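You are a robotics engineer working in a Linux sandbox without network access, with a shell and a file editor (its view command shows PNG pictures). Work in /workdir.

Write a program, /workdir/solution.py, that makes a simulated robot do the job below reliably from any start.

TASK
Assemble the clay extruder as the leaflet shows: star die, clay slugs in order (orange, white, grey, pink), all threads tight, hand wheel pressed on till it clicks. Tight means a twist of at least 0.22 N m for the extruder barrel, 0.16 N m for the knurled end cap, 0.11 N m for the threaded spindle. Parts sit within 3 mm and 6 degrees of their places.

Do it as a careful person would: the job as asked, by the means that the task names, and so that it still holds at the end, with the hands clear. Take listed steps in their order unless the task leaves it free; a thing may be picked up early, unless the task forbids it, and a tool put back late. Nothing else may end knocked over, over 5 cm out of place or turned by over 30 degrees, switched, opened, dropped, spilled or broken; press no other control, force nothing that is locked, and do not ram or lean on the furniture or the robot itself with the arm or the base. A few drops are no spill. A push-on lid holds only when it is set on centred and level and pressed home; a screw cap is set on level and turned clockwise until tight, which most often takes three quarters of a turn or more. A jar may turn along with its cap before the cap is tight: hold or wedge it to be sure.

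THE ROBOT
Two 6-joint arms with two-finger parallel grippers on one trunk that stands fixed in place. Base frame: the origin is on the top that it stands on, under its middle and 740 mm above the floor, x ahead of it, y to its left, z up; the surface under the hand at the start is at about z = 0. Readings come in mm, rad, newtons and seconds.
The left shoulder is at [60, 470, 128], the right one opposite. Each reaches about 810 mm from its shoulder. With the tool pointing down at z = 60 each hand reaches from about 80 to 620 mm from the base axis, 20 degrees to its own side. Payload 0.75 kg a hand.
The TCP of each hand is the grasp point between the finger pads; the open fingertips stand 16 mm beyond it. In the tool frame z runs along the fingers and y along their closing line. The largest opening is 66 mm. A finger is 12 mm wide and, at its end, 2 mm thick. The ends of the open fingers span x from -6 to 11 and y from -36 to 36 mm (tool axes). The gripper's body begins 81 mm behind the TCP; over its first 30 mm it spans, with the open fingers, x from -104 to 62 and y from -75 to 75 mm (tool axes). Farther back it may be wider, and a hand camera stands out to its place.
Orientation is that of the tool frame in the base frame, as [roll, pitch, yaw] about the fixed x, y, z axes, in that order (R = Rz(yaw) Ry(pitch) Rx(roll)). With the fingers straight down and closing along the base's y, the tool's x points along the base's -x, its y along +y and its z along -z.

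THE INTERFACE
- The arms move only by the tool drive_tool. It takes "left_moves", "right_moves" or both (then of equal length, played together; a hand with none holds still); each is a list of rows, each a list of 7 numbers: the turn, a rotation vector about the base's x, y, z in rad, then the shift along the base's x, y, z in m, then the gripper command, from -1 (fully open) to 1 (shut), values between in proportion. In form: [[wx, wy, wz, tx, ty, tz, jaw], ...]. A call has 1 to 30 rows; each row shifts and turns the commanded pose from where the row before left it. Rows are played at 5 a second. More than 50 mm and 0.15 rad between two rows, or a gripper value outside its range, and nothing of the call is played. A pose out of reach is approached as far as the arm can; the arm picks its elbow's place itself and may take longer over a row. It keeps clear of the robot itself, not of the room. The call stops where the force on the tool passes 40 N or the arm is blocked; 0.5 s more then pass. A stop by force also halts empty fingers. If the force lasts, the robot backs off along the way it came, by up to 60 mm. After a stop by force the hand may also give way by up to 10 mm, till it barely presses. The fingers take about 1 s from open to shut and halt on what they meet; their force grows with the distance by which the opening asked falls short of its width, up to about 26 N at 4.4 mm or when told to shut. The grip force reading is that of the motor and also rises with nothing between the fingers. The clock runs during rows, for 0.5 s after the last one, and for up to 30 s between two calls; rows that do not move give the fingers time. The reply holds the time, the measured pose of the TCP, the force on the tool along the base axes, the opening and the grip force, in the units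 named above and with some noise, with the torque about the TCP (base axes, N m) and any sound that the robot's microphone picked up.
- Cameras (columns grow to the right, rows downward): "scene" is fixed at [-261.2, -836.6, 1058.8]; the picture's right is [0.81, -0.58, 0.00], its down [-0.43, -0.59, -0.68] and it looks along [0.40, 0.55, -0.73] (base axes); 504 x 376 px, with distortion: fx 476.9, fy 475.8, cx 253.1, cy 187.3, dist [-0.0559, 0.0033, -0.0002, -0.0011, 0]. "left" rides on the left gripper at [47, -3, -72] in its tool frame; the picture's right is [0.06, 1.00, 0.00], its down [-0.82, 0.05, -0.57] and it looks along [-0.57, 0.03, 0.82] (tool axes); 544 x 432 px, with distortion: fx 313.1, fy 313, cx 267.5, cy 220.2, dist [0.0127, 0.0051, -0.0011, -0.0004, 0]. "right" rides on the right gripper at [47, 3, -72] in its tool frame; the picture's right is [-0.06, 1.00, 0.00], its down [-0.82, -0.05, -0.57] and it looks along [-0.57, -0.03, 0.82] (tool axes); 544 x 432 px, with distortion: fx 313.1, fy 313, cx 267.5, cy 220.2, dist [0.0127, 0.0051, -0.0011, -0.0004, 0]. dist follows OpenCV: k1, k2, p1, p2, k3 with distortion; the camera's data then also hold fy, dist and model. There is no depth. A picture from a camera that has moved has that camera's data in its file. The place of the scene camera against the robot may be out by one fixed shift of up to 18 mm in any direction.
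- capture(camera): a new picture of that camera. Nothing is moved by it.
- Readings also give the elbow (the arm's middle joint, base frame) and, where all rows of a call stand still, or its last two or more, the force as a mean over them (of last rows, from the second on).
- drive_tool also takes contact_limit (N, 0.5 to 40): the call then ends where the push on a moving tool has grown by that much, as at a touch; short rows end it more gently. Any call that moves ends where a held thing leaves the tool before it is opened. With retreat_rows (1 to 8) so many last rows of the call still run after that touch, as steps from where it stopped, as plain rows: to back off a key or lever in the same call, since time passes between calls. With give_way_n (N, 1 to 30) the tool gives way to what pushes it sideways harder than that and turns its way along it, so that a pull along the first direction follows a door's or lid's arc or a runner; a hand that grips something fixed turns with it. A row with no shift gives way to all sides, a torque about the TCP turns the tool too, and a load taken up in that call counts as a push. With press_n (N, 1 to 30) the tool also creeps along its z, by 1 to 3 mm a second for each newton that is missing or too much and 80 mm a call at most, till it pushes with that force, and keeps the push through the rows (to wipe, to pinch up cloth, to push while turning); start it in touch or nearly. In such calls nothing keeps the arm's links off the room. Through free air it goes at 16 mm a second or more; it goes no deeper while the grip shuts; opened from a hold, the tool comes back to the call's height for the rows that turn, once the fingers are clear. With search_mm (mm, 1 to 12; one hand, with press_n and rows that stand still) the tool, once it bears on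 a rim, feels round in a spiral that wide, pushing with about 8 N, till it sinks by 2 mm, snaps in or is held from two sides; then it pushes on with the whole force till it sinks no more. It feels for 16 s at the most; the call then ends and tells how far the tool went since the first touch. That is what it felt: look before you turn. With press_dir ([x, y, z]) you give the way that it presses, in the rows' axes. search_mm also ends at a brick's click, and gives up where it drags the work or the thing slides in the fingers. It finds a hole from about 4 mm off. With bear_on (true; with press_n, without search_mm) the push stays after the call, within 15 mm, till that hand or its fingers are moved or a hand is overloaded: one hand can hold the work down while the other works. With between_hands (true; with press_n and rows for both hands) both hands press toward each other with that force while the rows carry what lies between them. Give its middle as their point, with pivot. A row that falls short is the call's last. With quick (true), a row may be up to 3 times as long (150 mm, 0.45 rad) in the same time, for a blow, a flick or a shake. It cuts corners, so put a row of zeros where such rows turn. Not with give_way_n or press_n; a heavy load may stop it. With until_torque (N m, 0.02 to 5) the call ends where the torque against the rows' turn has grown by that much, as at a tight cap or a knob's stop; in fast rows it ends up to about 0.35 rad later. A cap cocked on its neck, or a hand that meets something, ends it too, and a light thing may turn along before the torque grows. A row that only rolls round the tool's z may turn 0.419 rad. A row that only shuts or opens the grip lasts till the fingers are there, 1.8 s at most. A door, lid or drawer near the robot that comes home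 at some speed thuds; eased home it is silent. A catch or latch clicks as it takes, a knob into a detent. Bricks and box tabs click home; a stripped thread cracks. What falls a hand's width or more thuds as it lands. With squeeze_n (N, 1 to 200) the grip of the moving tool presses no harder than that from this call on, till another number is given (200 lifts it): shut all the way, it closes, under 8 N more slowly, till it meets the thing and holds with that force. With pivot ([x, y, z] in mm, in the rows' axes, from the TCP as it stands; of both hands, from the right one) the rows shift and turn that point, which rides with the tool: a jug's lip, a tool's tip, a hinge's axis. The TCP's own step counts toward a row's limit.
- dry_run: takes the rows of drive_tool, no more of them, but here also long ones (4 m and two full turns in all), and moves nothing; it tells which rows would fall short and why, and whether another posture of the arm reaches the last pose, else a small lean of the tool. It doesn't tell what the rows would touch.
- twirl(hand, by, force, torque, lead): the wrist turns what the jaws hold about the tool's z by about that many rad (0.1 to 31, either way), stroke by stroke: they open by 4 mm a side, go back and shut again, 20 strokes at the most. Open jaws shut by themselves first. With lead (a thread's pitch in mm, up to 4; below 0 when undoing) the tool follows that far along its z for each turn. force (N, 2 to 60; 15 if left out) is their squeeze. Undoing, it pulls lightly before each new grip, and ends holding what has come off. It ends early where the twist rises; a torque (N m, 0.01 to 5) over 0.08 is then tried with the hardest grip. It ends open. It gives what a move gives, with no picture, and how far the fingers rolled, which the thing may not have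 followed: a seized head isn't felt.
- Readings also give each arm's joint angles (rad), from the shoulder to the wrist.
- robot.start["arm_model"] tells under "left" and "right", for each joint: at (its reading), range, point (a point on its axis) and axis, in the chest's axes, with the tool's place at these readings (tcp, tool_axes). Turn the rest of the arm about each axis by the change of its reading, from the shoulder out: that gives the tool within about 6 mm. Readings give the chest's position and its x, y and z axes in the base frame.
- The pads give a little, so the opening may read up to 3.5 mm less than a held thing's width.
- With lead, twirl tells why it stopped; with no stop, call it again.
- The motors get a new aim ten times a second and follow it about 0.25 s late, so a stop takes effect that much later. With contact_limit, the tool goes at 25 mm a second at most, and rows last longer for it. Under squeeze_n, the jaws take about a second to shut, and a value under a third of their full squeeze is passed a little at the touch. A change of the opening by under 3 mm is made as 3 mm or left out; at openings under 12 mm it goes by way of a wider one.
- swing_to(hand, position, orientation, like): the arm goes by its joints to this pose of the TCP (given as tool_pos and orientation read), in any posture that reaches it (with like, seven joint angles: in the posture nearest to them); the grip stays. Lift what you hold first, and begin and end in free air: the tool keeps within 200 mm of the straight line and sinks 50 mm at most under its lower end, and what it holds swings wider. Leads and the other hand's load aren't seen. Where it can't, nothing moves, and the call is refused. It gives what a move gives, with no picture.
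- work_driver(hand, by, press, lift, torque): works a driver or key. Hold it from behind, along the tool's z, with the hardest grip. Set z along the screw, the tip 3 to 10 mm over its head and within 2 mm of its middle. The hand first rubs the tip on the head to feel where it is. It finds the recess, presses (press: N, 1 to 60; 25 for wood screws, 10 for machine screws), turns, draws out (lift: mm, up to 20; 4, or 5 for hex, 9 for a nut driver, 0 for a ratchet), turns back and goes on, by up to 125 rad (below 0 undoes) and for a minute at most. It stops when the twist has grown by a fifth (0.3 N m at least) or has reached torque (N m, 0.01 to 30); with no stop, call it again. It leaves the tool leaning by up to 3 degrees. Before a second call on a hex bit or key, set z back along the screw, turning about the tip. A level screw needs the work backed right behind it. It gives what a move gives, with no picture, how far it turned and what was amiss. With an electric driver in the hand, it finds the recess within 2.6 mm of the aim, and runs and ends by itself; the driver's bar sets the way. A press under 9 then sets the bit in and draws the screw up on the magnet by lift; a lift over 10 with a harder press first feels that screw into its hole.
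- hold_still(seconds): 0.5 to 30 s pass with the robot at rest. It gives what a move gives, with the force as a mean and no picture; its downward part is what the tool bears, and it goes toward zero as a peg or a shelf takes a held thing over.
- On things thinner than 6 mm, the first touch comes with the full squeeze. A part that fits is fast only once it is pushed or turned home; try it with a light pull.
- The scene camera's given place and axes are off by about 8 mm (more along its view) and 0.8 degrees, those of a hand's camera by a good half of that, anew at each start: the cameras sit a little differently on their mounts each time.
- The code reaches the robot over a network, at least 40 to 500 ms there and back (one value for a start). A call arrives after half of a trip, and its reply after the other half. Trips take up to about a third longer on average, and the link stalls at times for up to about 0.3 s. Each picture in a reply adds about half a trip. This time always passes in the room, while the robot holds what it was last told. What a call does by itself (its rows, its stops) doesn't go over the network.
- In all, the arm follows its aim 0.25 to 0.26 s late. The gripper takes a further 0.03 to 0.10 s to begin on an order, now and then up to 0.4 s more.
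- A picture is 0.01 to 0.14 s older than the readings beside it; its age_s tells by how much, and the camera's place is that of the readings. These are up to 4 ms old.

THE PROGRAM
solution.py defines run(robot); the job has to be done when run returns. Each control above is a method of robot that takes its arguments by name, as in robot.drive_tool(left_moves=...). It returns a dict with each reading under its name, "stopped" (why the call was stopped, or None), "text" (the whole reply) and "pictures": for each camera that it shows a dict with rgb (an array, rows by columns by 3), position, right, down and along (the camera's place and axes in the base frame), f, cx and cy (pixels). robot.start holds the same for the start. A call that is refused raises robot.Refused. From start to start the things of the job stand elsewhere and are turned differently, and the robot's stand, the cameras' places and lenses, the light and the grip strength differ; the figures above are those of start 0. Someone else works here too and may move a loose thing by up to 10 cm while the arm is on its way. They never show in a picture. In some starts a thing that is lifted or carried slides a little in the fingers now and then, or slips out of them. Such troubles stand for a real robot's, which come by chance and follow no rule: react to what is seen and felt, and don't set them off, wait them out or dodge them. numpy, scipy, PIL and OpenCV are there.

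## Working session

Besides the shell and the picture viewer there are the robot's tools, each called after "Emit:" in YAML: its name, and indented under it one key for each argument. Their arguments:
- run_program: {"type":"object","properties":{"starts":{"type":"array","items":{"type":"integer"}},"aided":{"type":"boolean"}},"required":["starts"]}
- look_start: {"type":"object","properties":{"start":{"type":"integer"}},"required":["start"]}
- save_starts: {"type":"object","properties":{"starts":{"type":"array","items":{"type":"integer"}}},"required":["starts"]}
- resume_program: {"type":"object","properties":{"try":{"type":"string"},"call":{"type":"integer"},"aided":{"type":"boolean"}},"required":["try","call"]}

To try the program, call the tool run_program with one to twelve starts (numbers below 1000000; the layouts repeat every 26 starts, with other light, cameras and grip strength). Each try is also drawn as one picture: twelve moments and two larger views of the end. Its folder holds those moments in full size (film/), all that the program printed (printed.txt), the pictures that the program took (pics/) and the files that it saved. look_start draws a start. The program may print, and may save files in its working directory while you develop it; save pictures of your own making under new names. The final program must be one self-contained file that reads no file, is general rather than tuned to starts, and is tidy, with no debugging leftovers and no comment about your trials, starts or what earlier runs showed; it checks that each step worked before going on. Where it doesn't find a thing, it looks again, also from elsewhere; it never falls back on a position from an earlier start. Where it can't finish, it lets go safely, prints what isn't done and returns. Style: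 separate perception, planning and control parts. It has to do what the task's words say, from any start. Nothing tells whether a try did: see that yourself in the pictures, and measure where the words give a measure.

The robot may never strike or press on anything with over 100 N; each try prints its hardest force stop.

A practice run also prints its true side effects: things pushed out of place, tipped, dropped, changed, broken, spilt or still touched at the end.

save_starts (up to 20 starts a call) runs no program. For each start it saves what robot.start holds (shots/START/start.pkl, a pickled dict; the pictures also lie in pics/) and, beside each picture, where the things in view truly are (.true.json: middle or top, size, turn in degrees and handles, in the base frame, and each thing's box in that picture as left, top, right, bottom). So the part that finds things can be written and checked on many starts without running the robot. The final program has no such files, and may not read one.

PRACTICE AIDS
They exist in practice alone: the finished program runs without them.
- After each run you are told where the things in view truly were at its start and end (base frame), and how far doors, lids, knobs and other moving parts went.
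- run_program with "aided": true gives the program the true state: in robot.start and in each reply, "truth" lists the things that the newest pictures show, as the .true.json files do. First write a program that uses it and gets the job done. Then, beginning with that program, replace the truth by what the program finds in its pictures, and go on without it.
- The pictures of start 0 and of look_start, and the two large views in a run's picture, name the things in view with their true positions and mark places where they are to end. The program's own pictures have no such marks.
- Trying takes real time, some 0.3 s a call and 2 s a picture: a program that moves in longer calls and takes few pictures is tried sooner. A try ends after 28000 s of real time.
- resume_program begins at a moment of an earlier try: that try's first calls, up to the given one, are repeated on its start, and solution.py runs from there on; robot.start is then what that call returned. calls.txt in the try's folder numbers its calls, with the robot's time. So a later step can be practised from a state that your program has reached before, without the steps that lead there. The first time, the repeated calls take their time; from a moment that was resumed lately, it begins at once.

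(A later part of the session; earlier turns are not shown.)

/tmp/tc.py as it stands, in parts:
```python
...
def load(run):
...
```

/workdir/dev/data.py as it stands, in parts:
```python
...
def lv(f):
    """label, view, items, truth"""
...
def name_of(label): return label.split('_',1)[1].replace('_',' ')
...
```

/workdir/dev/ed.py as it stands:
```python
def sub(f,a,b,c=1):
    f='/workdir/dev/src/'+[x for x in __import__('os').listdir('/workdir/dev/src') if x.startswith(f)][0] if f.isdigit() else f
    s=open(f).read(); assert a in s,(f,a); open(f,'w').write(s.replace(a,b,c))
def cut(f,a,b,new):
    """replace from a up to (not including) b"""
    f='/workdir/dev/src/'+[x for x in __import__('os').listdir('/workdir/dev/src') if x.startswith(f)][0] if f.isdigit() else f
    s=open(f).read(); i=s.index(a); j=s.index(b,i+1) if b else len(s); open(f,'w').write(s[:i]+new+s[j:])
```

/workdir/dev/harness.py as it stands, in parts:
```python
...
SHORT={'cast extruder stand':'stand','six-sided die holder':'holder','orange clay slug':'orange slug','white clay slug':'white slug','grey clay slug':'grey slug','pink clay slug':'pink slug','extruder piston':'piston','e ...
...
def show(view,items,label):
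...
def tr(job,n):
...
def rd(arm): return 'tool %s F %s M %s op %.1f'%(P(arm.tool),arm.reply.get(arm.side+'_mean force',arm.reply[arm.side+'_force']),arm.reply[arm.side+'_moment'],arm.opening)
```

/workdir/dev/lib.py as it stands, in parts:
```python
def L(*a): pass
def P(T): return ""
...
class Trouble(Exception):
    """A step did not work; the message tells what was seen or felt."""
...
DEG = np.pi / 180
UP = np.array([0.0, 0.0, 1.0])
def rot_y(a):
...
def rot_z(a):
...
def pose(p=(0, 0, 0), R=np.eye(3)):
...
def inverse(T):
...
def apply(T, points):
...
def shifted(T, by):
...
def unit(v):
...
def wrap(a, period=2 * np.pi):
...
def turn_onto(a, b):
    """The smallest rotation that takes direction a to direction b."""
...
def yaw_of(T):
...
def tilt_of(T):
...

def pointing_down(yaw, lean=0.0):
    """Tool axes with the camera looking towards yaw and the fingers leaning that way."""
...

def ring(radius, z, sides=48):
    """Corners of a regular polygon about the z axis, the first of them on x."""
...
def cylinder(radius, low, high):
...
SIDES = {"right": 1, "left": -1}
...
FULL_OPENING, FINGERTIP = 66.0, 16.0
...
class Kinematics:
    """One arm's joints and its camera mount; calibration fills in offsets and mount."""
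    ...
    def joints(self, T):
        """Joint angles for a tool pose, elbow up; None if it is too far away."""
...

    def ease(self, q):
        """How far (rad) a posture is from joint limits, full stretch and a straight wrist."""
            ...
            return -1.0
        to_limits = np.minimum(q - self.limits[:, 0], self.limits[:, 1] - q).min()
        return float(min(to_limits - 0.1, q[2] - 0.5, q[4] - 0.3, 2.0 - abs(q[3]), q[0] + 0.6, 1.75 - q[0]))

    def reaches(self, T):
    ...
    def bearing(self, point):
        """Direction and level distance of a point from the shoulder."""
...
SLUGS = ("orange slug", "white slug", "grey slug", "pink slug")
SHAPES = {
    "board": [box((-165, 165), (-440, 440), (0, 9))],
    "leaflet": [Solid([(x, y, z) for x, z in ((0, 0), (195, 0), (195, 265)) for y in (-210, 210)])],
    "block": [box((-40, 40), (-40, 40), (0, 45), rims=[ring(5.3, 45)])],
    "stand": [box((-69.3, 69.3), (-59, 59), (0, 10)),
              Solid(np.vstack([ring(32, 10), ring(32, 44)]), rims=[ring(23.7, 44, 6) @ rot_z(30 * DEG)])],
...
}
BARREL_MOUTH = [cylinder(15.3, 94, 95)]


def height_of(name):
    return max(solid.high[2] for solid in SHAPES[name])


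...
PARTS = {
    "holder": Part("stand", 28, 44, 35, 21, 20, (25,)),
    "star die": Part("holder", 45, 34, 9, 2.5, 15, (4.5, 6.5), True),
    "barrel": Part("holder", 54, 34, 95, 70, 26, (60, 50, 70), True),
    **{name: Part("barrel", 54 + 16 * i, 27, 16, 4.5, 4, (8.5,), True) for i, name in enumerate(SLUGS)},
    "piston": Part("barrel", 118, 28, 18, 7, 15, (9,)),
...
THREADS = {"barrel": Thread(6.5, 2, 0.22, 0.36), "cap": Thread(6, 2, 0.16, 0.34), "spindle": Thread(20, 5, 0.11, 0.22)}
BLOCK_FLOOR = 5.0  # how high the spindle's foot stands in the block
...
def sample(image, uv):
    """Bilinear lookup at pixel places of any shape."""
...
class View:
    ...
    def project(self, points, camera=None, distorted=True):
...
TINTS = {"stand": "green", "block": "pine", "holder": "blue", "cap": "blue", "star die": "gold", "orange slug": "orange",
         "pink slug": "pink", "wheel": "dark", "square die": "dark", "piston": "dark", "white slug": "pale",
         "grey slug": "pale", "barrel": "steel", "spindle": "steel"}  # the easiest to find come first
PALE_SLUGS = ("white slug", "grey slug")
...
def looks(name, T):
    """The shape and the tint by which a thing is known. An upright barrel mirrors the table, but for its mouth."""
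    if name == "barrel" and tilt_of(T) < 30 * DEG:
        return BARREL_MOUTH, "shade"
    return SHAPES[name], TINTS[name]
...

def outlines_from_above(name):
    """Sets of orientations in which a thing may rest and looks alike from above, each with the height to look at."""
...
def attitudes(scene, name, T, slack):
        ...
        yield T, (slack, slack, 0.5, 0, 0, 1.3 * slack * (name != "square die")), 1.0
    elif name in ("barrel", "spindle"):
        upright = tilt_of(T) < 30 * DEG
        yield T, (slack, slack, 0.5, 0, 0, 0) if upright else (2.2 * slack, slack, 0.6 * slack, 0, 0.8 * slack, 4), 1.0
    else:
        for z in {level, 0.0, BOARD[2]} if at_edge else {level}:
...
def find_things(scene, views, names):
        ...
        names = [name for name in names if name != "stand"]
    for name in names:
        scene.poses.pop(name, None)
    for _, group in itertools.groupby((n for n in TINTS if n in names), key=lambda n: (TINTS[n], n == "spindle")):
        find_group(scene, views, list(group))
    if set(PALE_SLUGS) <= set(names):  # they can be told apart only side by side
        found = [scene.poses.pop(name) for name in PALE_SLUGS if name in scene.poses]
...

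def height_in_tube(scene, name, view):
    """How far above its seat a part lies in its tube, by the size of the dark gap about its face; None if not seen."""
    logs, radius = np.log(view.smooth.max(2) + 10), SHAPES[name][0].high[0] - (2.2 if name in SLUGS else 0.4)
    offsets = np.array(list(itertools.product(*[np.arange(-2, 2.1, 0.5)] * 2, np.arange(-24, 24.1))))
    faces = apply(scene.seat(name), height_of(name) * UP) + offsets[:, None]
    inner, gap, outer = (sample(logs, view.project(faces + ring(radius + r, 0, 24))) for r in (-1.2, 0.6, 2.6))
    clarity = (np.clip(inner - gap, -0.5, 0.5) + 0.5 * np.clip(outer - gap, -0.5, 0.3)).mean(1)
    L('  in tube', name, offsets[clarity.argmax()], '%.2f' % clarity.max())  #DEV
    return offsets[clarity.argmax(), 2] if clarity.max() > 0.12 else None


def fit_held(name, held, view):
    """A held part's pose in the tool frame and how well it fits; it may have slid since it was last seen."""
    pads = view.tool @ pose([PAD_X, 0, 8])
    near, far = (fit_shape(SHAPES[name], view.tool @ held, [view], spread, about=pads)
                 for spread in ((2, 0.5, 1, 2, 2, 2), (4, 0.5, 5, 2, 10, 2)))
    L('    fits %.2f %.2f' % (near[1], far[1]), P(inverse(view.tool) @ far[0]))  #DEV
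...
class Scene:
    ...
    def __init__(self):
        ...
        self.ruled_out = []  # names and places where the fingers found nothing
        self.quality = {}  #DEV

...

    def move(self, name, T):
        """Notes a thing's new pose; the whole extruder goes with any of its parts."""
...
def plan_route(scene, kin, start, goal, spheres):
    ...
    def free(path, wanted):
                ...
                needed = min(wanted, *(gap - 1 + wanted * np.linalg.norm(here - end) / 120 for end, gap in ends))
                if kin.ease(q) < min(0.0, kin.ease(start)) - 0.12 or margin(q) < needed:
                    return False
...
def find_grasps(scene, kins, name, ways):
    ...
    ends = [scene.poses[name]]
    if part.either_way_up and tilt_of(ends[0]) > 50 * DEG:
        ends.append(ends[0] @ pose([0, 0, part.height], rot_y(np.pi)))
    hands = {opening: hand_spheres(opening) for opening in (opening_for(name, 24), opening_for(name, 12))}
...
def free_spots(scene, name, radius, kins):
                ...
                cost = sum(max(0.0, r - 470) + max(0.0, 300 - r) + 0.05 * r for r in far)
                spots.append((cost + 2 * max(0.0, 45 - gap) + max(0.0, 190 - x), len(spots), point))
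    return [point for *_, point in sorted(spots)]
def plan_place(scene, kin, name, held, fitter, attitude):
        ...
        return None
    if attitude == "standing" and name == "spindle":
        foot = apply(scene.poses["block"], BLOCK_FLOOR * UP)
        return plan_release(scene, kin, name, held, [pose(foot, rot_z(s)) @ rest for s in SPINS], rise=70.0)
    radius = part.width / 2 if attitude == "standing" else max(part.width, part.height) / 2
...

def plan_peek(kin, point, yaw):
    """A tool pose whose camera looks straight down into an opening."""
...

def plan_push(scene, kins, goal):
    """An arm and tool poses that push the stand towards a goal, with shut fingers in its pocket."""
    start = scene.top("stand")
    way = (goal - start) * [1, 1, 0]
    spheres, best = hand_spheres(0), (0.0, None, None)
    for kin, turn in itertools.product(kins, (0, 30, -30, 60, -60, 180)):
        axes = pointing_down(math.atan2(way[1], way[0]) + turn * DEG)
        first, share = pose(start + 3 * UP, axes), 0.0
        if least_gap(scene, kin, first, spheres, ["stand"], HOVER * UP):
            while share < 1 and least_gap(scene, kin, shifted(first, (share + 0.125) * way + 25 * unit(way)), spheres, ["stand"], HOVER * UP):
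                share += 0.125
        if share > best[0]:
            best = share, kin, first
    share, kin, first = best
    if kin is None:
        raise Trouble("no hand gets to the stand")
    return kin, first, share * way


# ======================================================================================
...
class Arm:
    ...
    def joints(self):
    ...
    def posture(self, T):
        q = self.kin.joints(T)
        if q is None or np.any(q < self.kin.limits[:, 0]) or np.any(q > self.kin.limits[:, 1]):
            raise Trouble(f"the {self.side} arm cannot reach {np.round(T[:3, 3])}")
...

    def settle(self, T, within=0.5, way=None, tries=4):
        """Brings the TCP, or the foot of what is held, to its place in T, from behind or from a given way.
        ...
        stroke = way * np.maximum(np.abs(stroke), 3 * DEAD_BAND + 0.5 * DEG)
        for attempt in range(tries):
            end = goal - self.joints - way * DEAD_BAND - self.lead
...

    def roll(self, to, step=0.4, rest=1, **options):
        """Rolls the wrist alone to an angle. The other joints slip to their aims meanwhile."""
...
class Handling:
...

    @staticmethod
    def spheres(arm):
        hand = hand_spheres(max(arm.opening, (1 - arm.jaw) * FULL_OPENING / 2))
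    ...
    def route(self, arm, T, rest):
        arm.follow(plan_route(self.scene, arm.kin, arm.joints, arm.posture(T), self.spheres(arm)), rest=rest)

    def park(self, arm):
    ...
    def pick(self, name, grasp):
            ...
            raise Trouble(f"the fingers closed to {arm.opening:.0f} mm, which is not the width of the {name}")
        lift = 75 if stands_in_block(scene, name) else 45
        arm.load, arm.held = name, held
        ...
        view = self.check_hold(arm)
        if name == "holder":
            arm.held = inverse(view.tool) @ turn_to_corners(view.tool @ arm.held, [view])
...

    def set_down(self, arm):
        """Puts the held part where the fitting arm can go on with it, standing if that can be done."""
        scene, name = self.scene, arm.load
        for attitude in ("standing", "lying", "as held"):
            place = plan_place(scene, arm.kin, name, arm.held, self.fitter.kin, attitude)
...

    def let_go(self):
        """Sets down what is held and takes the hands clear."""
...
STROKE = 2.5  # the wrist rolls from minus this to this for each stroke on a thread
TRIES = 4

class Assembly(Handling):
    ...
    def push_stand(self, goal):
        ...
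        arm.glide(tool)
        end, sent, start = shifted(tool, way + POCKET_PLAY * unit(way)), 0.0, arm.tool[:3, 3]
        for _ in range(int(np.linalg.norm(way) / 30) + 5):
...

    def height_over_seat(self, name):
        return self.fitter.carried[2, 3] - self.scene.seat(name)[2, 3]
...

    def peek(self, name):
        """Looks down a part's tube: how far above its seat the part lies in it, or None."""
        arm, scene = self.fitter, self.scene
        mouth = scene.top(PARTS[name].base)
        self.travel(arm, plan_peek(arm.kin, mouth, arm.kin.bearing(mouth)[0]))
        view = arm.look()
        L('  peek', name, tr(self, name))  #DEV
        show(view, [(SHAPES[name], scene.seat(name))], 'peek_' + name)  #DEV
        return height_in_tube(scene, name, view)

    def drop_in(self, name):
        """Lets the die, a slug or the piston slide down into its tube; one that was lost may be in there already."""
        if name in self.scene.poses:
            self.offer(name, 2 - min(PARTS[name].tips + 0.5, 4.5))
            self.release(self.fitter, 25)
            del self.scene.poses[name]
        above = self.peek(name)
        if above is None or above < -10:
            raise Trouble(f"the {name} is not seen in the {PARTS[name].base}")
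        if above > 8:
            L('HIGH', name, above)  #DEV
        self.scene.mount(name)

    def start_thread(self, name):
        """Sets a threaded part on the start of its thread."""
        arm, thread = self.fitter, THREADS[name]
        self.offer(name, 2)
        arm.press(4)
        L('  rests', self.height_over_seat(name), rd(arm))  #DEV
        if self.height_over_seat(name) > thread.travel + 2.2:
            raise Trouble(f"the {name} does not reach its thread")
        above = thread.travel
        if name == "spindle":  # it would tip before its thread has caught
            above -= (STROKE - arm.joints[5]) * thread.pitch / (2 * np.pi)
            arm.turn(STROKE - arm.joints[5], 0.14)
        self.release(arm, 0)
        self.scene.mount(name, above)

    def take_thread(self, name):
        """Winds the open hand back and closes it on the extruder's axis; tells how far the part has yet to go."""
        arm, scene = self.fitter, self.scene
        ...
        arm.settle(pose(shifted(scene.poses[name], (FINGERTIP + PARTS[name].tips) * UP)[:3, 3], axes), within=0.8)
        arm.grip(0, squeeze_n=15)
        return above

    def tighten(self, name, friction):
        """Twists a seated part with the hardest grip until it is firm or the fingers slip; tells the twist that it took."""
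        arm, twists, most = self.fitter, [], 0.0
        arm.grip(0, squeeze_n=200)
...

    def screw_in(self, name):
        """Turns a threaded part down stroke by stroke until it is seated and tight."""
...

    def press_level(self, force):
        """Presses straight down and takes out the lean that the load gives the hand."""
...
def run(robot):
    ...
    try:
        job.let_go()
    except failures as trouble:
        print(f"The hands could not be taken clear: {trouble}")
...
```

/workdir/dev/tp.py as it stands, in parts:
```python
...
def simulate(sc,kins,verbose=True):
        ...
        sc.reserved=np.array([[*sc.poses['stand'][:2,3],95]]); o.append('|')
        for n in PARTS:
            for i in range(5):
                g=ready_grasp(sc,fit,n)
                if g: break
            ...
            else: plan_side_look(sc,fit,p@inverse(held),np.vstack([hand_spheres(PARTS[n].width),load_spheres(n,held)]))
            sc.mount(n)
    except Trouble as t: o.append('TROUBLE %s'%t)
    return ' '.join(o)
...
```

```bash
cd /workdir/dev; cp -r src src_ctx7; cat > e4.py <<'E'
from ed import *
# --- geometry / robot
sub('20','''        to_limits = np.minimum(q - self.limits[:, 0], self.limits[:, 1] - q).min()
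        return float(min(to_limits - 0.1, q[2] - 0.5,''','''        return float(min(self.to_limits(q) - 0.08, q[2] - 0.5,''')
sub('20','''    def ease(self, q):''','''    def to_limits(self, q):
        read = q - self.offsets
        return np.minimum(read - self.limits[:, 0], self.limits[:, 1] - read).min()

    def ease(self, q):''')
sub('70','''        if q is None or np.any(q < self.kin.limits[:, 0]) or np.any(q > self.kin.limits[:, 1]):''','''        if q is None or self.kin.to_limits(q) < 0:''')
sub('60','''min(0.0, kin.ease(start)) - 0.12 or''','''min(0.0, kin.ease(start), kin.ease(goal)) - 0.04 or''')
sub('30','''BARREL_MOUTH = [cylinder(15.3, 94, 95)]


def height_of(name):
    return max(solid.high[2] for solid in SHAPES[name])
''','''BARREL_MOUTHS = [cylinder(15.3, 0, 1)], [cylinder(15.3, 94, 95)]
BALANCE = {"barrel": 47.5, "spindle": 71.0}  # where the long parts have their centres of mass


def height_of(name):
    return max(solid.high[2] for solid in SHAPES[name])


def upended(name, T):
    """The pose of a thing in the same place with its ends swapped."""
    return T @ pose([0, 0, height_of(name)], rot_y(np.pi))
''')
sub('10','''def pointing_down(''','''def on_end(T):
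    return abs(T[2, 2]) > math.cos(30 * DEG)


def pointing_down(''')
# --- finding
sub('50','''    if name == "barrel" and tilt_of(T) < 30 * DEG:
        return BARREL_MOUTH, "shade"''','''    if name == "barrel" and on_end(T):
        return BARREL_MOUTHS[int(T[2, 2] > 0)], "shade"''')
sub('50','''def outlines_from_above(''','''def laid(scene, name, T):
    """How a long part comes to rest on the board, the table or both, where a pose has it lie."""
    along, slopes = np.linspace(0, height_of(name), 55), np.linspace(-0.4, 0.4, 81)
    floors = np.array([scene.level(apply(T, at * UP), name) + max(
        solid.high[0] for solid in SHAPES[name] if solid.low[2] <= at <= solid.high[2]) for at in along])
    heights = (floors - slopes[:, None] * (along - BALANCE[name])).max(1)
    R = turn_onto(T[:3, 2], unit(T[:3, 2] * [1, 1, 0]) + slopes[heights.argmin()] * UP) @ T[:3, :3]
    return pose([*apply(T, BALANCE[name] * UP)[:2], heights.min()], R) @ pose(-BALANCE[name] * UP)


def outlines_from_above(''')
sub('50','''    elif name in ("barrel", "spindle"):
        upright = tilt_of(T) < 30 * DEG
        yield T, (slack, slack, 0.5, 0, 0, 0) if upright else (2.2 * slack, slack, 0.6 * slack, 0, 0.8 * slack, 4), 1.0
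''','''    elif name in BALANCE and on_end(T):
        yield T, (slack, slack, 0.5, 0, 0, 0), 1.0
    elif name in BALANCE:
        yield laid(scene, name, T), (2.2 * slack, slack, 0.7, 0, 0.7, 4), 1.0
        yield T, (2.2 * slack, slack, 0.6 * slack, 0, 0.8 * slack, 4), 0.8
''')
sub('50','''    for name in names:
        scene.poses.pop(name, None)
''','''    before = {name: scene.poses.pop(name) for name in names if name in scene.poses}
''')
sub('50','''    if set(PALE_SLUGS) <= set(names):''','''    for name in scene.ends_known & set(before) & set(scene.poses):
        if before[name][:3, 2] @ scene.poses[name][:3, 2] < 0:
            scene.poses[name] = upended(name, scene.poses[name])
    if set(PALE_SLUGS) <= set(names):''')
cut('55','def height_in_tube(','def fit_held(','''def height_in_tube(scene, name, view):
    """How far above its seat a part lies in its tube, by the size of the dark gap about it; None if it isn't seen.

    A slug's own face is in shade, but the wall next to it mirrors its colour.
    """
    logs, radius = np.log(view.smooth.max(2) + 10), SHAPES[name][0].high[0]
    offsets = np.array(list(itertools.product(*[np.arange(-3, 3.1, 0.5)] * 2, np.arange(-24, 20.1))))
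    faces = apply(scene.seat(name), height_of(name) * UP) + offsets[:, None]
    lit, gap = (sample(logs, view.project(faces + ring(radius + step, 0, 24)))
                for step in ((0.1, -1.4) if name in SLUGS else (-1.6, 0.2)))
    clarity = np.clip(lit - gap, -0.5, 0.5).mean(1)
    L('  in tube', name, offsets[clarity.argmax()], '%.2f' % clarity.max())  #DEV
    return offsets[clarity.argmax(), 2] if clarity.max() > 0.25 else None


''')
# --- planning
sub('60','''        self.quality = {}  #DEV''','''        self.ends_known = set()  # parts with like ends, of which it has turned out which is the foot
        self.quality = {}  #DEV''')
sub('60','''    def move(self, name, T):''','''    def remove(self, name):
        """Notes that a part has left its place, and tells where that was."""
        self.assembled.pop(name, None)
        return self.poses.pop(name)

    def move(self, name, T):''')
sub('60','''    if part.either_way_up and tilt_of(ends[0]) > 50 * DEG:
        ends.append(ends[0] @ pose([0, 0, part.height], rot_y(np.pi)))''','''    if part.either_way_up and name not in scene.ends_known and not on_end(ends[0]):
        ends.append(upended(name, ends[0]))''')
sub('60','''    if attitude == "standing" and name == "spindle":
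        foot = apply(scene.poses["block"], BLOCK_FLOOR * UP)
        return plan_release(scene, kin, name, held, [pose(foot, rot_z(s)) @ rest for s in SPINS], rise=70.0)''','''    if attitude == "standing" and name == "spindle":
        foot, in_view = apply(scene.poses["block"], BLOCK_FLOOR * UP), held[0, 3] < 15
        return plan_release(scene, kin, name, held, [pose(foot, rot_z(s)) @ rest for s in SPINS if in_view], rise=70.0)''')
sub('60','''max(0.0, 45 - gap) + max(0.0, 190 - x), len''','''max(0.0, 45 - gap) + max(0.0, 190 - x) + max(0.0, abs(y) - 330), len''')
cut('60','def plan_peek(','''

# =====''','''def plan_peek(scene, kin, point, spheres):
    """A tool pose whose camera looks straight down into an opening."""
    for height, turn in itertools.product((95, 120), (0, 60, -60, 110, -110)):
        R = pointing_down(kin.bearing(point)[0] + turn * DEG, -20 * DEG)
        T = pose(point + height * UP - R @ kin.mount[:3, 3], R)
        if kin.reaches(T) and min(scene.room(kin, kin.joints(T), spheres)) > 8:
            return T
    raise Trouble("there is no room to look into the extruder")
''')
cut('60','def plan_push(',None,'''def plan_push(scene, kins, goal):
    """An arm, its pose with shut fingers in the stand's pocket, and how far it can push towards a goal."""
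    start = scene.top("stand")
    way = (goal - start) * [1, 1, 0]
    spheres, best = hand_spheres(0), (0.0, None, None)
    for lean, turn, kin in itertools.product((0, 10, 20), (180, 0, 150, -150, 30, -30, 60, -60), kins):
        first = backed_off(pose(start - 13 * UP, pointing_down(math.atan2(way[1], way[0]) + turn * DEG, lean * DEG)), FINGERTIP)
        share = 0.0
        if least_gap(scene, kin, first, spheres, ["stand"], HOVER * UP):
            while share < 1 and least_gap(scene, kin, shifted(first, (share + 0.125) * way + 25 * unit(way)),
                                          spheres, ["stand"], HOVER * UP):
                share += 0.125
        if share > best[0]:
            best = share, kin, first
    share, kin, first = best
    if kin is None:
        raise Trouble("no hand gets to the stand")
    return kin, first, share * way
''')
# --- arm
cut('70','''        for attempt in range(tries):''','''    def roll(''','''        misses = []
        for slack in within + 0.15 * np.arange(8):
            end = goal - self.joints - way * DEAD_BAND - self.lead
            self.play([(end + stroke) / 2, *np.linspace(end + stroke, end, 10)], rest=1)
            miss = apply(T, point) - apply(self.tool, point)
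            L('    settle', self.side, len(misses), miss, np.degrees(goal - self.joints), -way)  #DEV
            if np.hypot(*miss[:2]) < slack and abs(miss[2]) < 0.6 + slack:
                break
            misses.append(np.linalg.norm(miss))
            if len(misses) > 2 and min(misses[-2:]) > 4:
                raise Trouble(f"something holds the {self.side} hand {misses[-1]:.0f} mm off its place")

''')
sub('70','way=None, tries=4):','way=None):')
# --- handling
sub('80','''        arm.follow(plan_route(self.scene, arm.kin, arm.joints, arm.posture(T), self.spheres(arm)), rest=rest)
''','''        for _ in range(3):
            arm.follow(plan_route(self.scene, arm.kin, arm.joints, arm.posture(T), self.spheres(arm)), rest=rest)
            if np.linalg.norm((arm.tool - T)[:3, 3]) < 25:
                return
            L('  SHORT', P(T), rd(arm))  #DEV
        raise Trouble(f"the {arm.side} hand does not get to where it is sent")
''')
cut('80','''        lift = 75 if stands_in_block''','''        if name == "holder":''','''        view = self.lift(arm, name, held)
''')
sub('80','''    @staticmethod
    def check_hold(''','''    def lift(self, arm, name, held):
        """Lifts a gripped part clear, and returns a view of it in the fingers."""
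        rise = 75 if stands_in_block(self.scene, name) else 45
        arm.load, arm.held = name, held
        self.scene.remove(name)
        arm.glide(shifted(arm.tool, rise * UP), rest=1)
        return self.check_hold(arm)

    @staticmethod
    def check_hold(''')
sub('80','''    def set_down(self, arm):
        """Puts the held part where the fitting arm can go on with it, standing if that can be done."""
        scene, name = self.scene, arm.load
        for attitude in ("standing", "lying", "as held"):''','''    def set_down(self, arm, attitudes=("standing", "lying", "as held")):
        """Puts the held part where the fitting arm can go on with it, in the first attitude that can be done."""
        scene, name = self.scene, arm.load
        for attitude in attitudes:''')
cut('80','    def let_go(',None,'''    def let_go(self, attitudes=("standing", "lying", "as held")):
        """Sets down what is held and takes the hands clear."""
        for arm in sorted(self.arms.values(), key=lambda arm: arm.tool[2, 3]):
            if not arm.load:
                arm.grip(max(arm.opening + 16, 30) if arm.opening > 5 else 0)
            if min(self.scene.room(arm.kin, arm.joints, self.spheres(arm))) < 15:
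                arm.glide(shifted(arm.tool, 55 * UP), rest=1)
            if arm.load:
                self.check_hold(arm)
                self.set_down(arm, attitudes)
            self.park(arm)
''')
# --- assembly
sub('90','TRIES = 4','TRIES = 8')
cut('90','''        end, sent, start =''','''    def height_over_seat''','''        end, start, way = shifted(tool, way + POCKET_PLAY * unit(way)), arm.tool[:3, 3], unit(way)
        for _ in range(int(np.linalg.norm(end[:3, 3] - start) / 20) + 2):
            left = (end - arm.tool)[:3, 3] @ way
            if left < 10:
                break
            step = shifted(end, -max(0.0, left - 30) * way + (arm.tool - end)[2, 3] * UP)
            arm.glide(step, pace=8.0, press_n=4, press_dir=[0, 0, -1])
            L('  push', left, rd(arm), np.degrees(arm.tool[:2, 2]))  #DEV
        gone = (arm.tool[:3, 3] - start) @ way
        arm.still(10, press_n=1, press_dir=way.tolist())
        L('  eased', rd(arm), np.degrees(arm.tool[:2, 2]))  #DEV
        scene.move("stand", shifted(seen, max(0.0, gone - POCKET_PLAY) * way))
        over = shifted(pose(arm.tool[:3, 3], tool[:3, :3]), 50 * UP)
        for _ in range(2):
            arm.glide(over)
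            L('  out', rd(arm), np.degrees(arm.tool[:2, 2]))  #DEV
        self.look_near("stand")
        self.just_found = None

    def offer(self, name, height):
        """Fetches a part and holds it at some height over the top of its base."""
        arm, base = self.fitter, PARTS[name].base
        spins = yaw_of(self.scene.poses["stand"]) + (30 + 60 * np.arange(6)) * DEG if name == "holder" else SPINS
        for _ in range(4):
            self.fetch(name)
            place = self.aim(arm, base, [rot_z(spin) for spin in spins])
            if held_squarely(name, arm.held):
                return self.lower(arm, place, height)
            L('SLID', name)  #DEV
            self.set_down(arm)
        raise Trouble(f"the {name} keeps sliding in the fingers")

    def come_about(self, name, foot, turn=0.0):
        """Brings the open fingers down about a part whose foot is at some point of the extruder's axis."""
        arm = self.fitter
        tool = pose(foot, rot_z(arm.kin.bearing(foot)[0] + turn)) @ inverse(hold_from_above(name, 0))
        arm.set_jaw(opening_for(name))
        self.travel(arm, shifted(tool, 45 * UP))
        arm.glide(shifted(tool, 12 * UP))
        arm.settle(tool, within=0.8)

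''')
cut('90','    def peek(','    def start_thread(','''    def peek(self, name):
        """Looks down a part's tube and tells whether the part lies at its seat."""
        arm, scene = self.fitter, self.scene
        self.travel(arm, plan_peek(scene, arm.kin, scene.top(PARTS[name].base), self.spheres(arm)))
        view = arm.look()
        L('  peek', name, tr(self, name))  #DEV
        show(view, [(SHAPES[name], scene.seat(name))], 'peek_' + name)  #DEV
        above = height_in_tube(scene, name, view)
        return above is not None and -11 < above < 8

    def nudge(self, name, turn):
        """Closes the fingers over a tube's mouth, which rights a part that has caught there; tells whether one has."""
        arm = self.fitter
        self.come_about(name, self.scene.top(PARTS[name].base) + (2.5 - PARTS[name].tips) * UP, turn)
        arm.grip(0, squeeze_n=4)
        caught = arm.opening > 10
        L('NUDGE', name, arm.opening, tr(self, name))  #DEV
        arm.grip(opening_for(name))
        arm.glide(backed_off(arm.tool, 25))
        return caught

    def drop_in(self, name):
        """Lets the die, a slug or the piston slide down into its tube; one that was lost may be in there already."""
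        scene, offered = self.scene, name in self.scene.poses
        if offered:
            self.offer(name, 2 - min(PARTS[name].tips + 0.5, 4.5))
            self.release(self.fitter, 25)
            scene.remove(name)
        for turn in (90, 0, -90, 45, -45):
            if self.peek(name):
                return scene.mount(name)
            if not self.nudge(name, turn * DEG):
                break
        else:
            raise Trouble(f"the {name} sticks in the mouth of the {PARTS[name].base}")
        if offered:
            self.look_for([name], self.survey())
        if name in scene.poses or not offered:
            raise Trouble(f"the {name} is not in the {PARTS[name].base}")
        print(f"The {name} went into the {PARTS[name].base}, but is not seen to lie flat at its seat.")
        scene.mount(name)

''')
sub('90','''        above = thread.travel
''','''        above = min(thread.travel, max(0.0, self.height_over_seat(name) + 1.5))
''')
sub('90','''        arm.grip(0, squeeze_n=15)
        return above
''','''        arm.grip(0, squeeze_n=15)
        if arm.opening < PARTS[name].width - 5:
            scene.remove(name)
            raise Trouble(f"the {name} is not on the {PARTS[name].base}")
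        return above
''')
cut('90','    def screw_in(','    def press_level(','''    def run_down(self, name):
        """Turns a part down its thread, stroke by stroke, until it is tight; False if it only spins at its seat."""
        arm, scene, thread = self.fitter, self.scene, THREADS[name]
        frictions, stiff, idle = [], False, 0
        for _ in range(14):
            above = self.take_thread(name)
            if stiff and above > 2.5:
                raise Trouble(f"the {name} jams {above:.0f} mm above its seat")
            if stiff and self.tighten(name, np.median(frictions or 0.07)) > 1.05 * thread.tight:
                return True
            start = arm.joints[5]
            stiff = arm.roll(STROKE, 0.3, until_torque=0.09)
            L('  stroke', arm.joints[5] - start, stiff, rd(arm))  #DEV
            scene.mount(name, max(0.0, above - (arm.joints[5] - start) * thread.pitch / (2 * np.pi)))
            frictions += [] if stiff else [arm.twist]
            idle += above < 2 and not stiff
            if idle == 3:
                return False
        raise Trouble(f"the {name} does not get tight")

    def turn_over(self, name):
        """Takes off a part whose thread does not catch. Only one of the barrel's like ends does: it is the other."""
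        arm, T = self.fitter, self.scene.poses[name]
        if PARTS[name].either_way_up:
            T = upended(name, T)
            self.scene.ends_known.add(name)
        L('TURN OVER', name, tr(self, name))  #DEV
        arm.grip(0, squeeze_n=PARTS[name].squeeze)
        self.lift(arm, name, inverse(arm.tool) @ T)
        self.set_down(arm)

    def screw_in(self, name):
        """Screws a part tight. One that was lost may have fallen into its place."""
        arm, scene = self.fitter, self.scene
        if name not in scene.poses:
            scene.mount(name, THREADS[name].travel / 2)
        for _ in range(3):
            if name in scene.assembled:
                self.come_about(name, scene.poses[name][:3, 3] + 3 * UP)
            else:
                self.start_thread(name)
            if self.run_down(name):
                scene.mount(name)
                arm.grip(opening_for(name))
                return arm.glide(backed_off(arm.tool, 45))
            self.turn_over(name)
        raise Trouble(f"the thread of the {name} does not catch")

''')
cut('90','''    try:
        job.let_go()''','''    dev_end''','''    for attitudes in (("standing", "lying", "as held"), ("lying", "as held")):
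        try:
            job.let_go(attitudes)
            break
        except failures as trouble:
            print(f"Trouble with taking the hands clear: {trouble}")
''')
E
python3 e4.py && python3 build.py dev && cat td.py | head -40; python3 - <<'E'
from data import *
for f in sorted(glob.glob('/workdir/runs/039*/v*peek*.pkl')):
    label,v,items,truth=lv(f); n=name_of(label); T=items[0][1]
    if n in SLUGS[:3]: continue
    sc=Scene(); sc.poses['stand']=shifted(T,-PARTS[n].seat*UP)
    import lib; lib.L=lambda *a: print(f[14:26],*a)
    height_in_tube(sc,n,v)
    if n=='pink slug': height_in_tube(sc,'piston',v)
E
```

```text
from data import *
from multiprocessing import Pool
cv2.setNumThreads(1)
def check(sc,truth,names):
    names=[n for n in names if n in truth]
    d={n:sc.middle(n)-truth[n]['centre'] for n in names if n in sc.poses}
    sh=np.median(list(d.values()),0)*[1,1,0]; o=[]
    for n in names:
        if n not in d: o.append(n+' MISSING'); continue
        e=d[n]-sh; t=np.degrees(tilt_of(sc.poses[n])); tt=truth[n]['tilt']; bad=np.linalg.norm(e)>9 or min(abs(t-tt),abs(180-t-tt))>6
        if bad or sc.quality.get(n,1)<LOW: o.append('%s%s q%.2f %s'%('!!' if bad else '',n,sc.quality.get(n,0),'%s t%d/%d'%(np.round(e),t,tt) if bad else ''))
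    return '; '.join(o)
LOW=0.4
def setup(f):
    V,k,sc,truth=lw(f)
    if f.endswith('survey.pkl'): sc.poses['board']=find_board(sc.specks,V)
    if 'leaflet' not in sc.poses:
        l=find_leaflet(V)
        if l is not None: sc.poses['leaflet']=l
    sc.quality={}
    return V,sc,truth
def rivals(sc,truth):
    o={}
    for n,T,q in sc.fits:
        m=apply(T,[0,0,height_of(n)/2]); near=min(truth,key=lambda k:np.linalg.norm(m-truth[k]['centre'])); d=np.linalg.norm(m-truth[near]['centre'])
        if (d>20 or TINTS.get(near)!=TINTS[n]) and q>0.35: o[n]=max(o.get(n,(0,)),(round(q,2),near if d<40 else str(np.round(m))))
    return ' RIVALS '+' '.join('%s %s %s,'%(n,*v) for n,v in o.items()) if o else ''
def one(f):
    V,sc,truth=setup(f); t1=time.time(); names=sc.loose()
    for n in names:
        if n!='stand' or not sc.assembled: sc.poses.pop(n,None)
    find_things(sc,V,names); t2=time.time(); sc.clutter=find_clutter(sc,V)
    pickle.dump(sc.__dict__,open(f[:-4]+'.sc','wb'))
    return '%s %.0fs %s %s c%d'%(f[14:].split('_s')[0]+'_'+f.split('start')[1][:-4].replace('_again','').replace('_survey',''),t2-t1,check(sc,truth,names)+rivals(sc,truth),np.abs(np.diff(sc.__dict__.get('lights',[0,0]))),len(sc.clutter)//3)
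if __name__=='__main__':
    fs=[f for a in sys.argv[1:] for f in sorted(glob.glob('/workdir/runs/'+a+'*.pkl')) if 'near' not in f and '/w0' in f or '/w1' in f and 'near' not in f]
    with Pool(2) as p:
        for r in p.imap(one,fs): print(r,flush=True)
039_start1/v   in tube star die [-1.5 -0.5 -3. ] 0.50
039_start10/   in tube star die [-1.  0. -3.] 0.50
039_start10/   in tube pink slug [ 0.  0. -2.] 0.50
039_start10/   in tube piston [  0.   -0.5 -24. ] 0.30
039_start10/   in tube piston [ 0.  0. -9.] 0.50
039_start11/   in tube star die [-1.  0. -2.] 0.50
039_start12/   in tube star die [-0.5  0.  -4. ] 0.50
039_start12/   in tube pink slug [ 0.  1. -3.] 0.49
039_start12/   in tube piston [  0.   1. -24.] 0.13
039_start12/   in tube piston [ 1.   0.5 -6. ] 0.48
039_start3/v   in tube star die [-1.  -1.5 -3. ] 0.50
039_start4/v   in tube star die [ 1.  -0.5 -3. ] 0.50
039_start5/v   in tube star die [-1.  0. -3.] 0.50
039_start6/v   in tube star die [ 1.  -2.5 -3. ] 0.50
039_start6/v   in tube pink slug [2. 3. 9.] 0.21
039_start6/v   in tube piston [ -0.5  -2.5 -24. ] 0.05
039_start6/v   in tube pink slug [ 0. -2. -1.] 0.50
039_start6/v   in tube piston [  0.5  -2.  -24. ] 0.35
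039_start6/v   in tube piston [-1.5 -2.  -3. ] 0.09
039_start7/v   in tube star die [-1.5 -0.5 -2. ] 0.50
039_start8/v   in tube star die [-1.5 -0.5 -1. ] 0.50
039_start9/v   in tube star die [-0.5 -1.5 -3. ] 0.50
```

```bash
cd /workdir/dev; python3 - <<'E'
from ed import *
sub('55','clarity = np.clip(lit - gap, -0.5, 0.5).mean(1)','clarity = np.tanh(1.5 * (lit - gap)).mean(1)')
sub('55','clarity.max() > 0.25','clarity.max() > 0.4')
E
python3 build.py dev; python3 - <<'E'
from data import *
import lib
order=['star die',*SLUGS,'piston']
for f in sorted(glob.glob('/workdir/runs/039*/v*peek*.pkl'),key=lambda f:f.split('peek')[1]):
    label,v,items,truth=lv(f); n=name_of(label); T=items[0][1]
    sc=Scene(); sc.poses['stand']=shifted(T,-PARTS[n].seat*UP); o=[]
    lib.L=lambda *a: o.append('%s %s %s'%(a[1],a[2][2],a[3]))
    height_in_tube(sc,n,v)
    if n in SLUGS: height_in_tube(sc,order[order.index(n)+1],v)
    print(f[18:26],o)
E
time python3 td.py 039_start10/w 039_start5/w 039_start7/w 039_start1/w 039_start12/w00 2>&1 | cut -c1-200
```

```text
start12/ ['grey slug -4.0 0.74', 'pink slug -20.0 0.74']
start10/ ['grey slug -1.0 0.83', 'pink slug -17.0 0.83']
start6/v ['grey slug -12.0 0.27', 'pink slug 20.0 0.43']
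start6/v ['grey slug -2.0 0.84', 'pink slug -18.0 0.84']
start12/ ['orange slug -5.0 0.78', 'white slug -21.0 0.78']
start12/ ['orange slug -5.0 0.78', 'white slug -21.0 0.78']
start10/ ['orange slug -4.0 0.85', 'white slug -20.0 0.85']
start6/v ['orange slug -2.0 0.84', 'white slug -18.0 0.84']
start12/ ['pink slug -2.0 0.71', 'piston -24.0 0.19']
start10/ ['pink slug -2.0 0.79', 'piston -24.0 0.42']
start6/v ['pink slug -1.0 0.82', 'piston -24.0 0.51']
start6/v ['pink slug 9.0 0.31', 'piston -24.0 0.07']
start12/ ['piston -6.0 0.71']
start10/ ['piston -8.0 0.74']
start6/v ['piston -6.0 0.13']
start12/ ['star die -2.0 0.90']
start3/v ['star die -3.0 0.94']
start9/v ['star die -4.0 0.93']
start8/v ['star die -1.0 0.92']
start7/v ['star die -3.0 0.95']
start10/ ['star die -3.0 0.95']
start11/ ['star die -1.0 0.93']
start5/v ['star die -3.0 0.92']
start1/v ['star die -2.0 0.96']
start4/v ['star die -3.0 0.92']
start6/v ['star die -3.0 0.92']
start12/ ['white slug -4.0 0.77', 'grey slug -20.0 0.77']
start10/ ['white slug -2.0 0.85', 'grey slug -18.0 0.85']
start6/v ['white slug -3.0 0.84', 'grey slug -19.0 0.84']
039_10/w001 11s  [0.28] c51
039_10/w006_recover 9s  RIVALS stand 0.57 board, barrel 0.63 [463.  19.  25.], white slug 0.4 barrel, grey slug 0.4 barrel, [0.28] c8
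039_10/w065_recover 5s  RIVALS stand 0.57 board, holder 0.89 [289. 160.  27.], star die 0.93 [241. 238.  13.], orange slug 0.76 [296. 103.  17.], white slug 0.88 [ 247. -397.   18.], grey slug 0.88 [ 
039_10/w094_recover 3s  RIVALS stand 0.57 board, holder 0.89 [289. 160.  27.], cap 0.96 [485. -74.  20.], star die 0.93 [241. 238.  13.], orange slug 0.76 [296. 103.  17.], pink slug 0.83 [379. 176.  
039_10/w096_recover 4s  RIVALS stand 0.57 board, holder 0.89 [289. 160.  27.], cap 0.96 [485. -74.  20.], star die 0.93 [241. 238.  13.], orange slug 0.76 [296. 103.  17.], pink slug 0.83 [379. 176.  
039_10/w097_recover 4s spindle q0.37  RIVALS stand 0.57 board, holder 0.89 [289. 160.  27.], cap 0.96 [485. -74.  20.], star die 0.93 [241. 238.  13.], orange slug 0.76 [296. 103.  17.], pink slug 0.8
039_5/w001 9s  [0.08] c59
039_5/w020_recover 10s  RIVALS stand 0.56 board, holder 0.82 [289. 112.  26.], cap 0.9 [ 406. -164.   21.], star die 0.52 [231. 104.  13.], barrel 0.66 barrel, [0.08] c8
039_5/w050_recover 9s  RIVALS stand 0.56 board, holder 0.82 [289. 112.  26.], cap 0.9 [ 406. -164.   21.], star die 0.84 [87. 22.  4.], barrel 0.66 [439.  60.  26.], [0.12] c53
039_5/w051_recover 8s  RIVALS stand 0.56 board, holder 0.82 [289. 112.  26.], cap 0.9 [ 406. -164.   21.], star die 0.84 [87. 22.  4.], barrel 0.66 [439.  60.  26.], spindle 0.36 [ 575. -348.   12.], 
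039_5/w052_recover 7s  RIVALS stand 0.56 board, holder 0.82 [289. 112.  26.], cap 0.9 [ 406. -164.   21.], star die 0.84 [87. 22.  4.], barrel 0.66 [439.  60.  26.], spindle 0.36 [ 575. -348.   12.], 
039_7/w001 10s  [0.26] c41
039_7/w006_recover 10s  RIVALS stand 0.54 board, white slug 0.85 stand, grey slug 0.85 stand, barrel 0.68 barrel, [0.23] c0
039_7/w045_recover 7s spindle q0.38  RIVALS stand 0.54 board, holder 0.87 [298. 158.  27.], star die 0.86 [209. 271.  12.], white slug 0.85 stand, grey slug 0.85 stand, barrel 0.68 [484. -36.  26.], [
039_7/w046_recover 7s  RIVALS stand 0.54 board, holder 0.87 [298. 158.  27.], star die 0.86 [209. 271.  12.], white slug 0.85 stand, grey slug 0.85 stand, barrel 0.68 [484. -36.  26.], [0.25] c5
039_7/w047_recover 6s  RIVALS stand 0.54 board, holder 0.87 [298. 158.  27.], star die 0.86 [209. 271.  12.], white slug 0.85 stand, grey slug 0.85 stand, barrel 0.68 [484. -36.  26.], [0.23] c16
039_1/w001 10s  [0.14] c44
039_1/w012_recover 11s !!stand q0.52 [-60. -94.   1.] t0/0; !!cap q0.85 [  -9. -245.   -1.] t0/0; !!grey slug q0.64 [ -10. -167.   -0.] t0/0 RIVALS barrel 0.58 [380. 111.  26.], stand 0.52 grey slug, 
039_1/w017_recover 10s !!stand q0.50 [-59. -91.   1.] t0/0; !!holder q0.94 [-16. -98.  -0.] t0/0; !!cap q0.89 [  -9. -244.   -1.] t0/0; !!grey slug q0.56 [ -10. -166.   -0.] t0/0 RIVALS barrel 0.58 [3
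039_1/w035_recover 9s  RIVALS stand 0.55 board, holder 0.94 [269.  60.  27.], cap 0.95 [ 359. -136.   20.], star die 0.94 [213.  25.  14.], white slug 0.78 stand, grey slug 0.78 stand, barrel 0.62 [15
039_1/w043_recover 10s  RIVALS stand 0.55 board, holder 0.94 [269.  60.  27.], cap 0.95 [ 359. -136.   20.], star die 0.94 [213.  25.  14.], white slug 0.78 stand, grey slug 0.78 stand, barrel 0.62 [1
039_1/w050_recover 10s  RIVALS stand 0.55 board, holder 0.94 [269.  60.  27.], cap 0.95 [ 359. -136.   20.], star die 0.94 [213.  25.  14.], white slug 0.78 stand, grey slug 0.78 stand, barrel 0.62 [1
039_12/w001 10s holder MISSING [0.07] c39
039_12/w002 10s  [0.07] c8
039_12/w007_recover 9s  RIVALS stand 0.53 board, white slug 0.72 [ 282. -124.   17.], grey slug 0.72 [ 282. -124.   17.], [0.28] c37
real	2m24.670s
user	4m19.983s
sys	0m4.957s
```

```bash
cd /workdir/dev; python3 - <<'E'
from ed import *
sub('55','else (-1.6, 0.2)))','else (-2.0, -0.3)))')
s=open('tp.py').read()
s=s[:s.index("if __name__")]+'''def truth_scene(s):
    import json
    SH={'cast extruder stand':'stand','six-sided die holder':'holder','orange clay slug':'orange slug','white clay slug':'white slug','grey clay slug':'grey slug','pink clay slug':'pink slug','extruder piston':'piston','extruder barrel':'barrel','knurled end cap':'cap','threaded spindle':'spindle','hand wheel':'wheel','extruder ware board':'board','spindle block':'block','clay extruder leaflet':'leaflet'}
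    th={}
    for f in glob.glob('/workdir/shots/%d/pics/*.true.json'%s):
        d=json.load(open(f)); th.update({SH.get(t['name'],t['name']):t for t in (d if isinstance(d,list) else d['things'])})
    sc=Scene(); b=th['board']; sc.poses['board']=pose([*b['centre'][:2],0],rot_z((b['yaw']+90)*DEG))
    l=th['leaflet']; R=rot_z(wrap((l['yaw']+90)*DEG,np.pi)); sc.poses['leaflet']=pose(np.array([*l['centre'][:2],0])-R@[97,0,0],R)
    for n in TINTS:
        if n not in th: continue
        t=th[n]; c=np.array(t['centre'])
        if n in BALANCE: continue
        sc.poses[n]=about_middle(n,c,rot_z((t['yaw']+90*(n=='stand'))*DEG)) if t['tilt']<5 else about_middle(n,c,turn_onto(np.array([1.,0,0]),sc.off_board(c))@rot_y(t['tilt']*DEG))
    for n in BALANCE:
        t=th[n]; sc.poses[n]=laid(sc,n,about_middle(n,t['centre'],lying(t['yaw']-90)))
    return sc,th
def one(s):
    sc,th=truth_scene(s); start=pickle.load(open('/workdir/shots/%d/start.pkl'%s,'rb'))
    miss=[n for n in TINTS if n not in sc.poses]
    t0=time.time(); tl=np.degrees(tilt_of(sc.poses['spindle']))
    kins={k:Kinematics(k,start) for k in SIDES}
    out=simulate(sc,kins)
    return '%d %s sp%d/%d %s %.0fs'%(s,miss or '',tl,th['spindle']['tilt'],out,time.time()-t0)
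if __name__=='__main__':
    from multiprocessing import Pool
    with Pool(2) as p:
        for r in p.imap(one,[int(a) for a in sys.argv[1:]] or range(26)): print(r,flush=True)
'''
s=s.replace("            g=ready_grasp(sc,fit,n)","            g=ready_grasp(sc,fit,n)").replace("        for n in PARTS:\n","        for n in PARTS:\n            if n not in sc.poses: sc.mount(n); continue\n")
s=s.replace("            sc.mount(n)\n    except","""            if n in ('star die','piston',*SLUGS): plan_peek(sc,fit,sc.top(base),hand_spheres(opening_for(n)))
            sc.mount(n)
            if n=='barrel' and n not in sc.ends_known:
                sc.ends_known.add(n); sc.remove(n); h=upended(n,held); o.append('(')
                sc.poses[n]=[p for p in (plan_place(sc,fit,n,h,fit,a) for a in ('standing','lying','as held')) if p is not None][0]
                for i in range(5):
                    if ready_grasp(sc,fit,n): break
                    relay(n)
                o.append(')'); sc.mount(n)
    except""")
open('tp.py','w').write(s)
E
python3 build.py dev; time python3 tp.py
```

```text
0 ['square die'] sp83/84 | holder:L0s star:L0s barrel:L55s ( barrel:R135l barrel:R55s ) orange:R32s grey:L12s spindle:R55s wheel:L0s 3s
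1  sp111/83 cap:R0s grey:R0s PUSH R 125 R427 | holder:L0s barrel:L55s ( barrel:R145l barrel:R55s ) spindle:R55s wheel:L0s 3s
2  sp83/83 star:R0s PUSH R 175 R421 | holder:L0s barrel:L55s ( barrel:R135l barrel:R55s ) TROUBLE no hand can take the spindle where it lies 3s
3  sp111/83 cap:L12s barrel:L55s pink:R0s orange:R0s PUSH R 143 R420 | holder:L0s star:L0s ( barrel:R145l barrel:R55s ) spindle:R55s wheel:L0s 4s
4  sp83/83 PUSH R 37 R413 | holder:L22s star:L0s barrel:R55s ( barrel:L145l barrel:R55s ) spindle:R55s wheel:L0s 3s
5 ['square die'] sp90/90 cap:R0s PUSH R 100 R425 | holder:L0s star:L0s barrel:L55s ( barrel:R145l barrel:R55s ) pink:R12s spindle:R90l spindle:R55s wheel:L0s 4s
6 ['star die', 'square die'] sp83/83 PUSH R 141 R430 | holder:L0s barrel:R55s ( barrel:R145l barrel:R55s ) pink:R12s spindle:R55s wheel:L0s 3s
7  sp90/77 white:R0s PUSH R 158 R400 | holder:L0s star:L0s barrel:L55s ( barrel:R145l barrel:R55s ) orange:L90l orange:L55s pink:L12s spindle:R55s wheel:L0s 4s
8  sp68/83 barrel:L55s PUSH R 117 R411 | ( barrel:L135l barrel:R55s ) orange:R32s spindle:R55s wheel:L0s 3s
9  sp83/83 pink:R0s white:R0s PUSH R 130 R398 | holder:L0s star:L0s barrel:L55s ( barrel:L145l barrel:R55s ) spindle:R90l spindle:R55s wheel:L0s 4s
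10  sp90/77 barrel:R55s PUSH R 149 R408 | holder:L0s star:L0s ( barrel:R145l barrel:R55s ) orange:L0s grey:R32s pink:L0s cap:R12s spindle:R90l spindle:R55s wheel:L0s 4s
11 ['grey slug'] sp110/83 holder:L0s white:R0s PUSH R 213 R396 | barrel:L55s ( barrel:R145l barrel:R55s ) spindle:R55s wheel:L0s 2s
12 ['square die'] sp83/83 grey:R0s PUSH R 139 R432 | holder:L0s barrel:L55s ( barrel:R145l barrel:R55s ) cap:L0s spindle:R55s wheel:L0s 2smultiprocessing.pool.RemoteTraceback: 
"""
Traceback (most recent call last):
  File "/workdir/dev/tp.py", line 60, in one
    sc,th=truth_scene(s); start=pickle.load(open('/workdir/shots/%d/start.pkl'%s,'rb'))
          ~~~~~~~~~~~^^^
  File "/workdir/dev/tp.py", line 50, in truth_scene
    l=th['leaflet']; R=rot_z(wrap((l['yaw']+90)*DEG,np.pi)); sc.poses['leaflet']=pose(np.array([*l['centre'][:2],0])-R@[97,0,0],R)
      ~~^^^^^^^^^^^
KeyError: 'leaflet'
"""

The above exception was the direct cause of the following exception:

Traceback (most recent call last):
  File "/workdir/dev/tp.py", line 69, in <module>
    for r in p.imap(one,[int(a) for a in sys.argv[1:]] or range(26)): print(r,flush=True)
             ~~~~~~^^^^^^^^^^^^^^^^^^^^^^^^^^^^^^^^^^^^^^^^^^^^^^^^^
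KeyError: 'leaflet'

real	0m22.031s
user	0m40.925s
sys	0m0.118s
```

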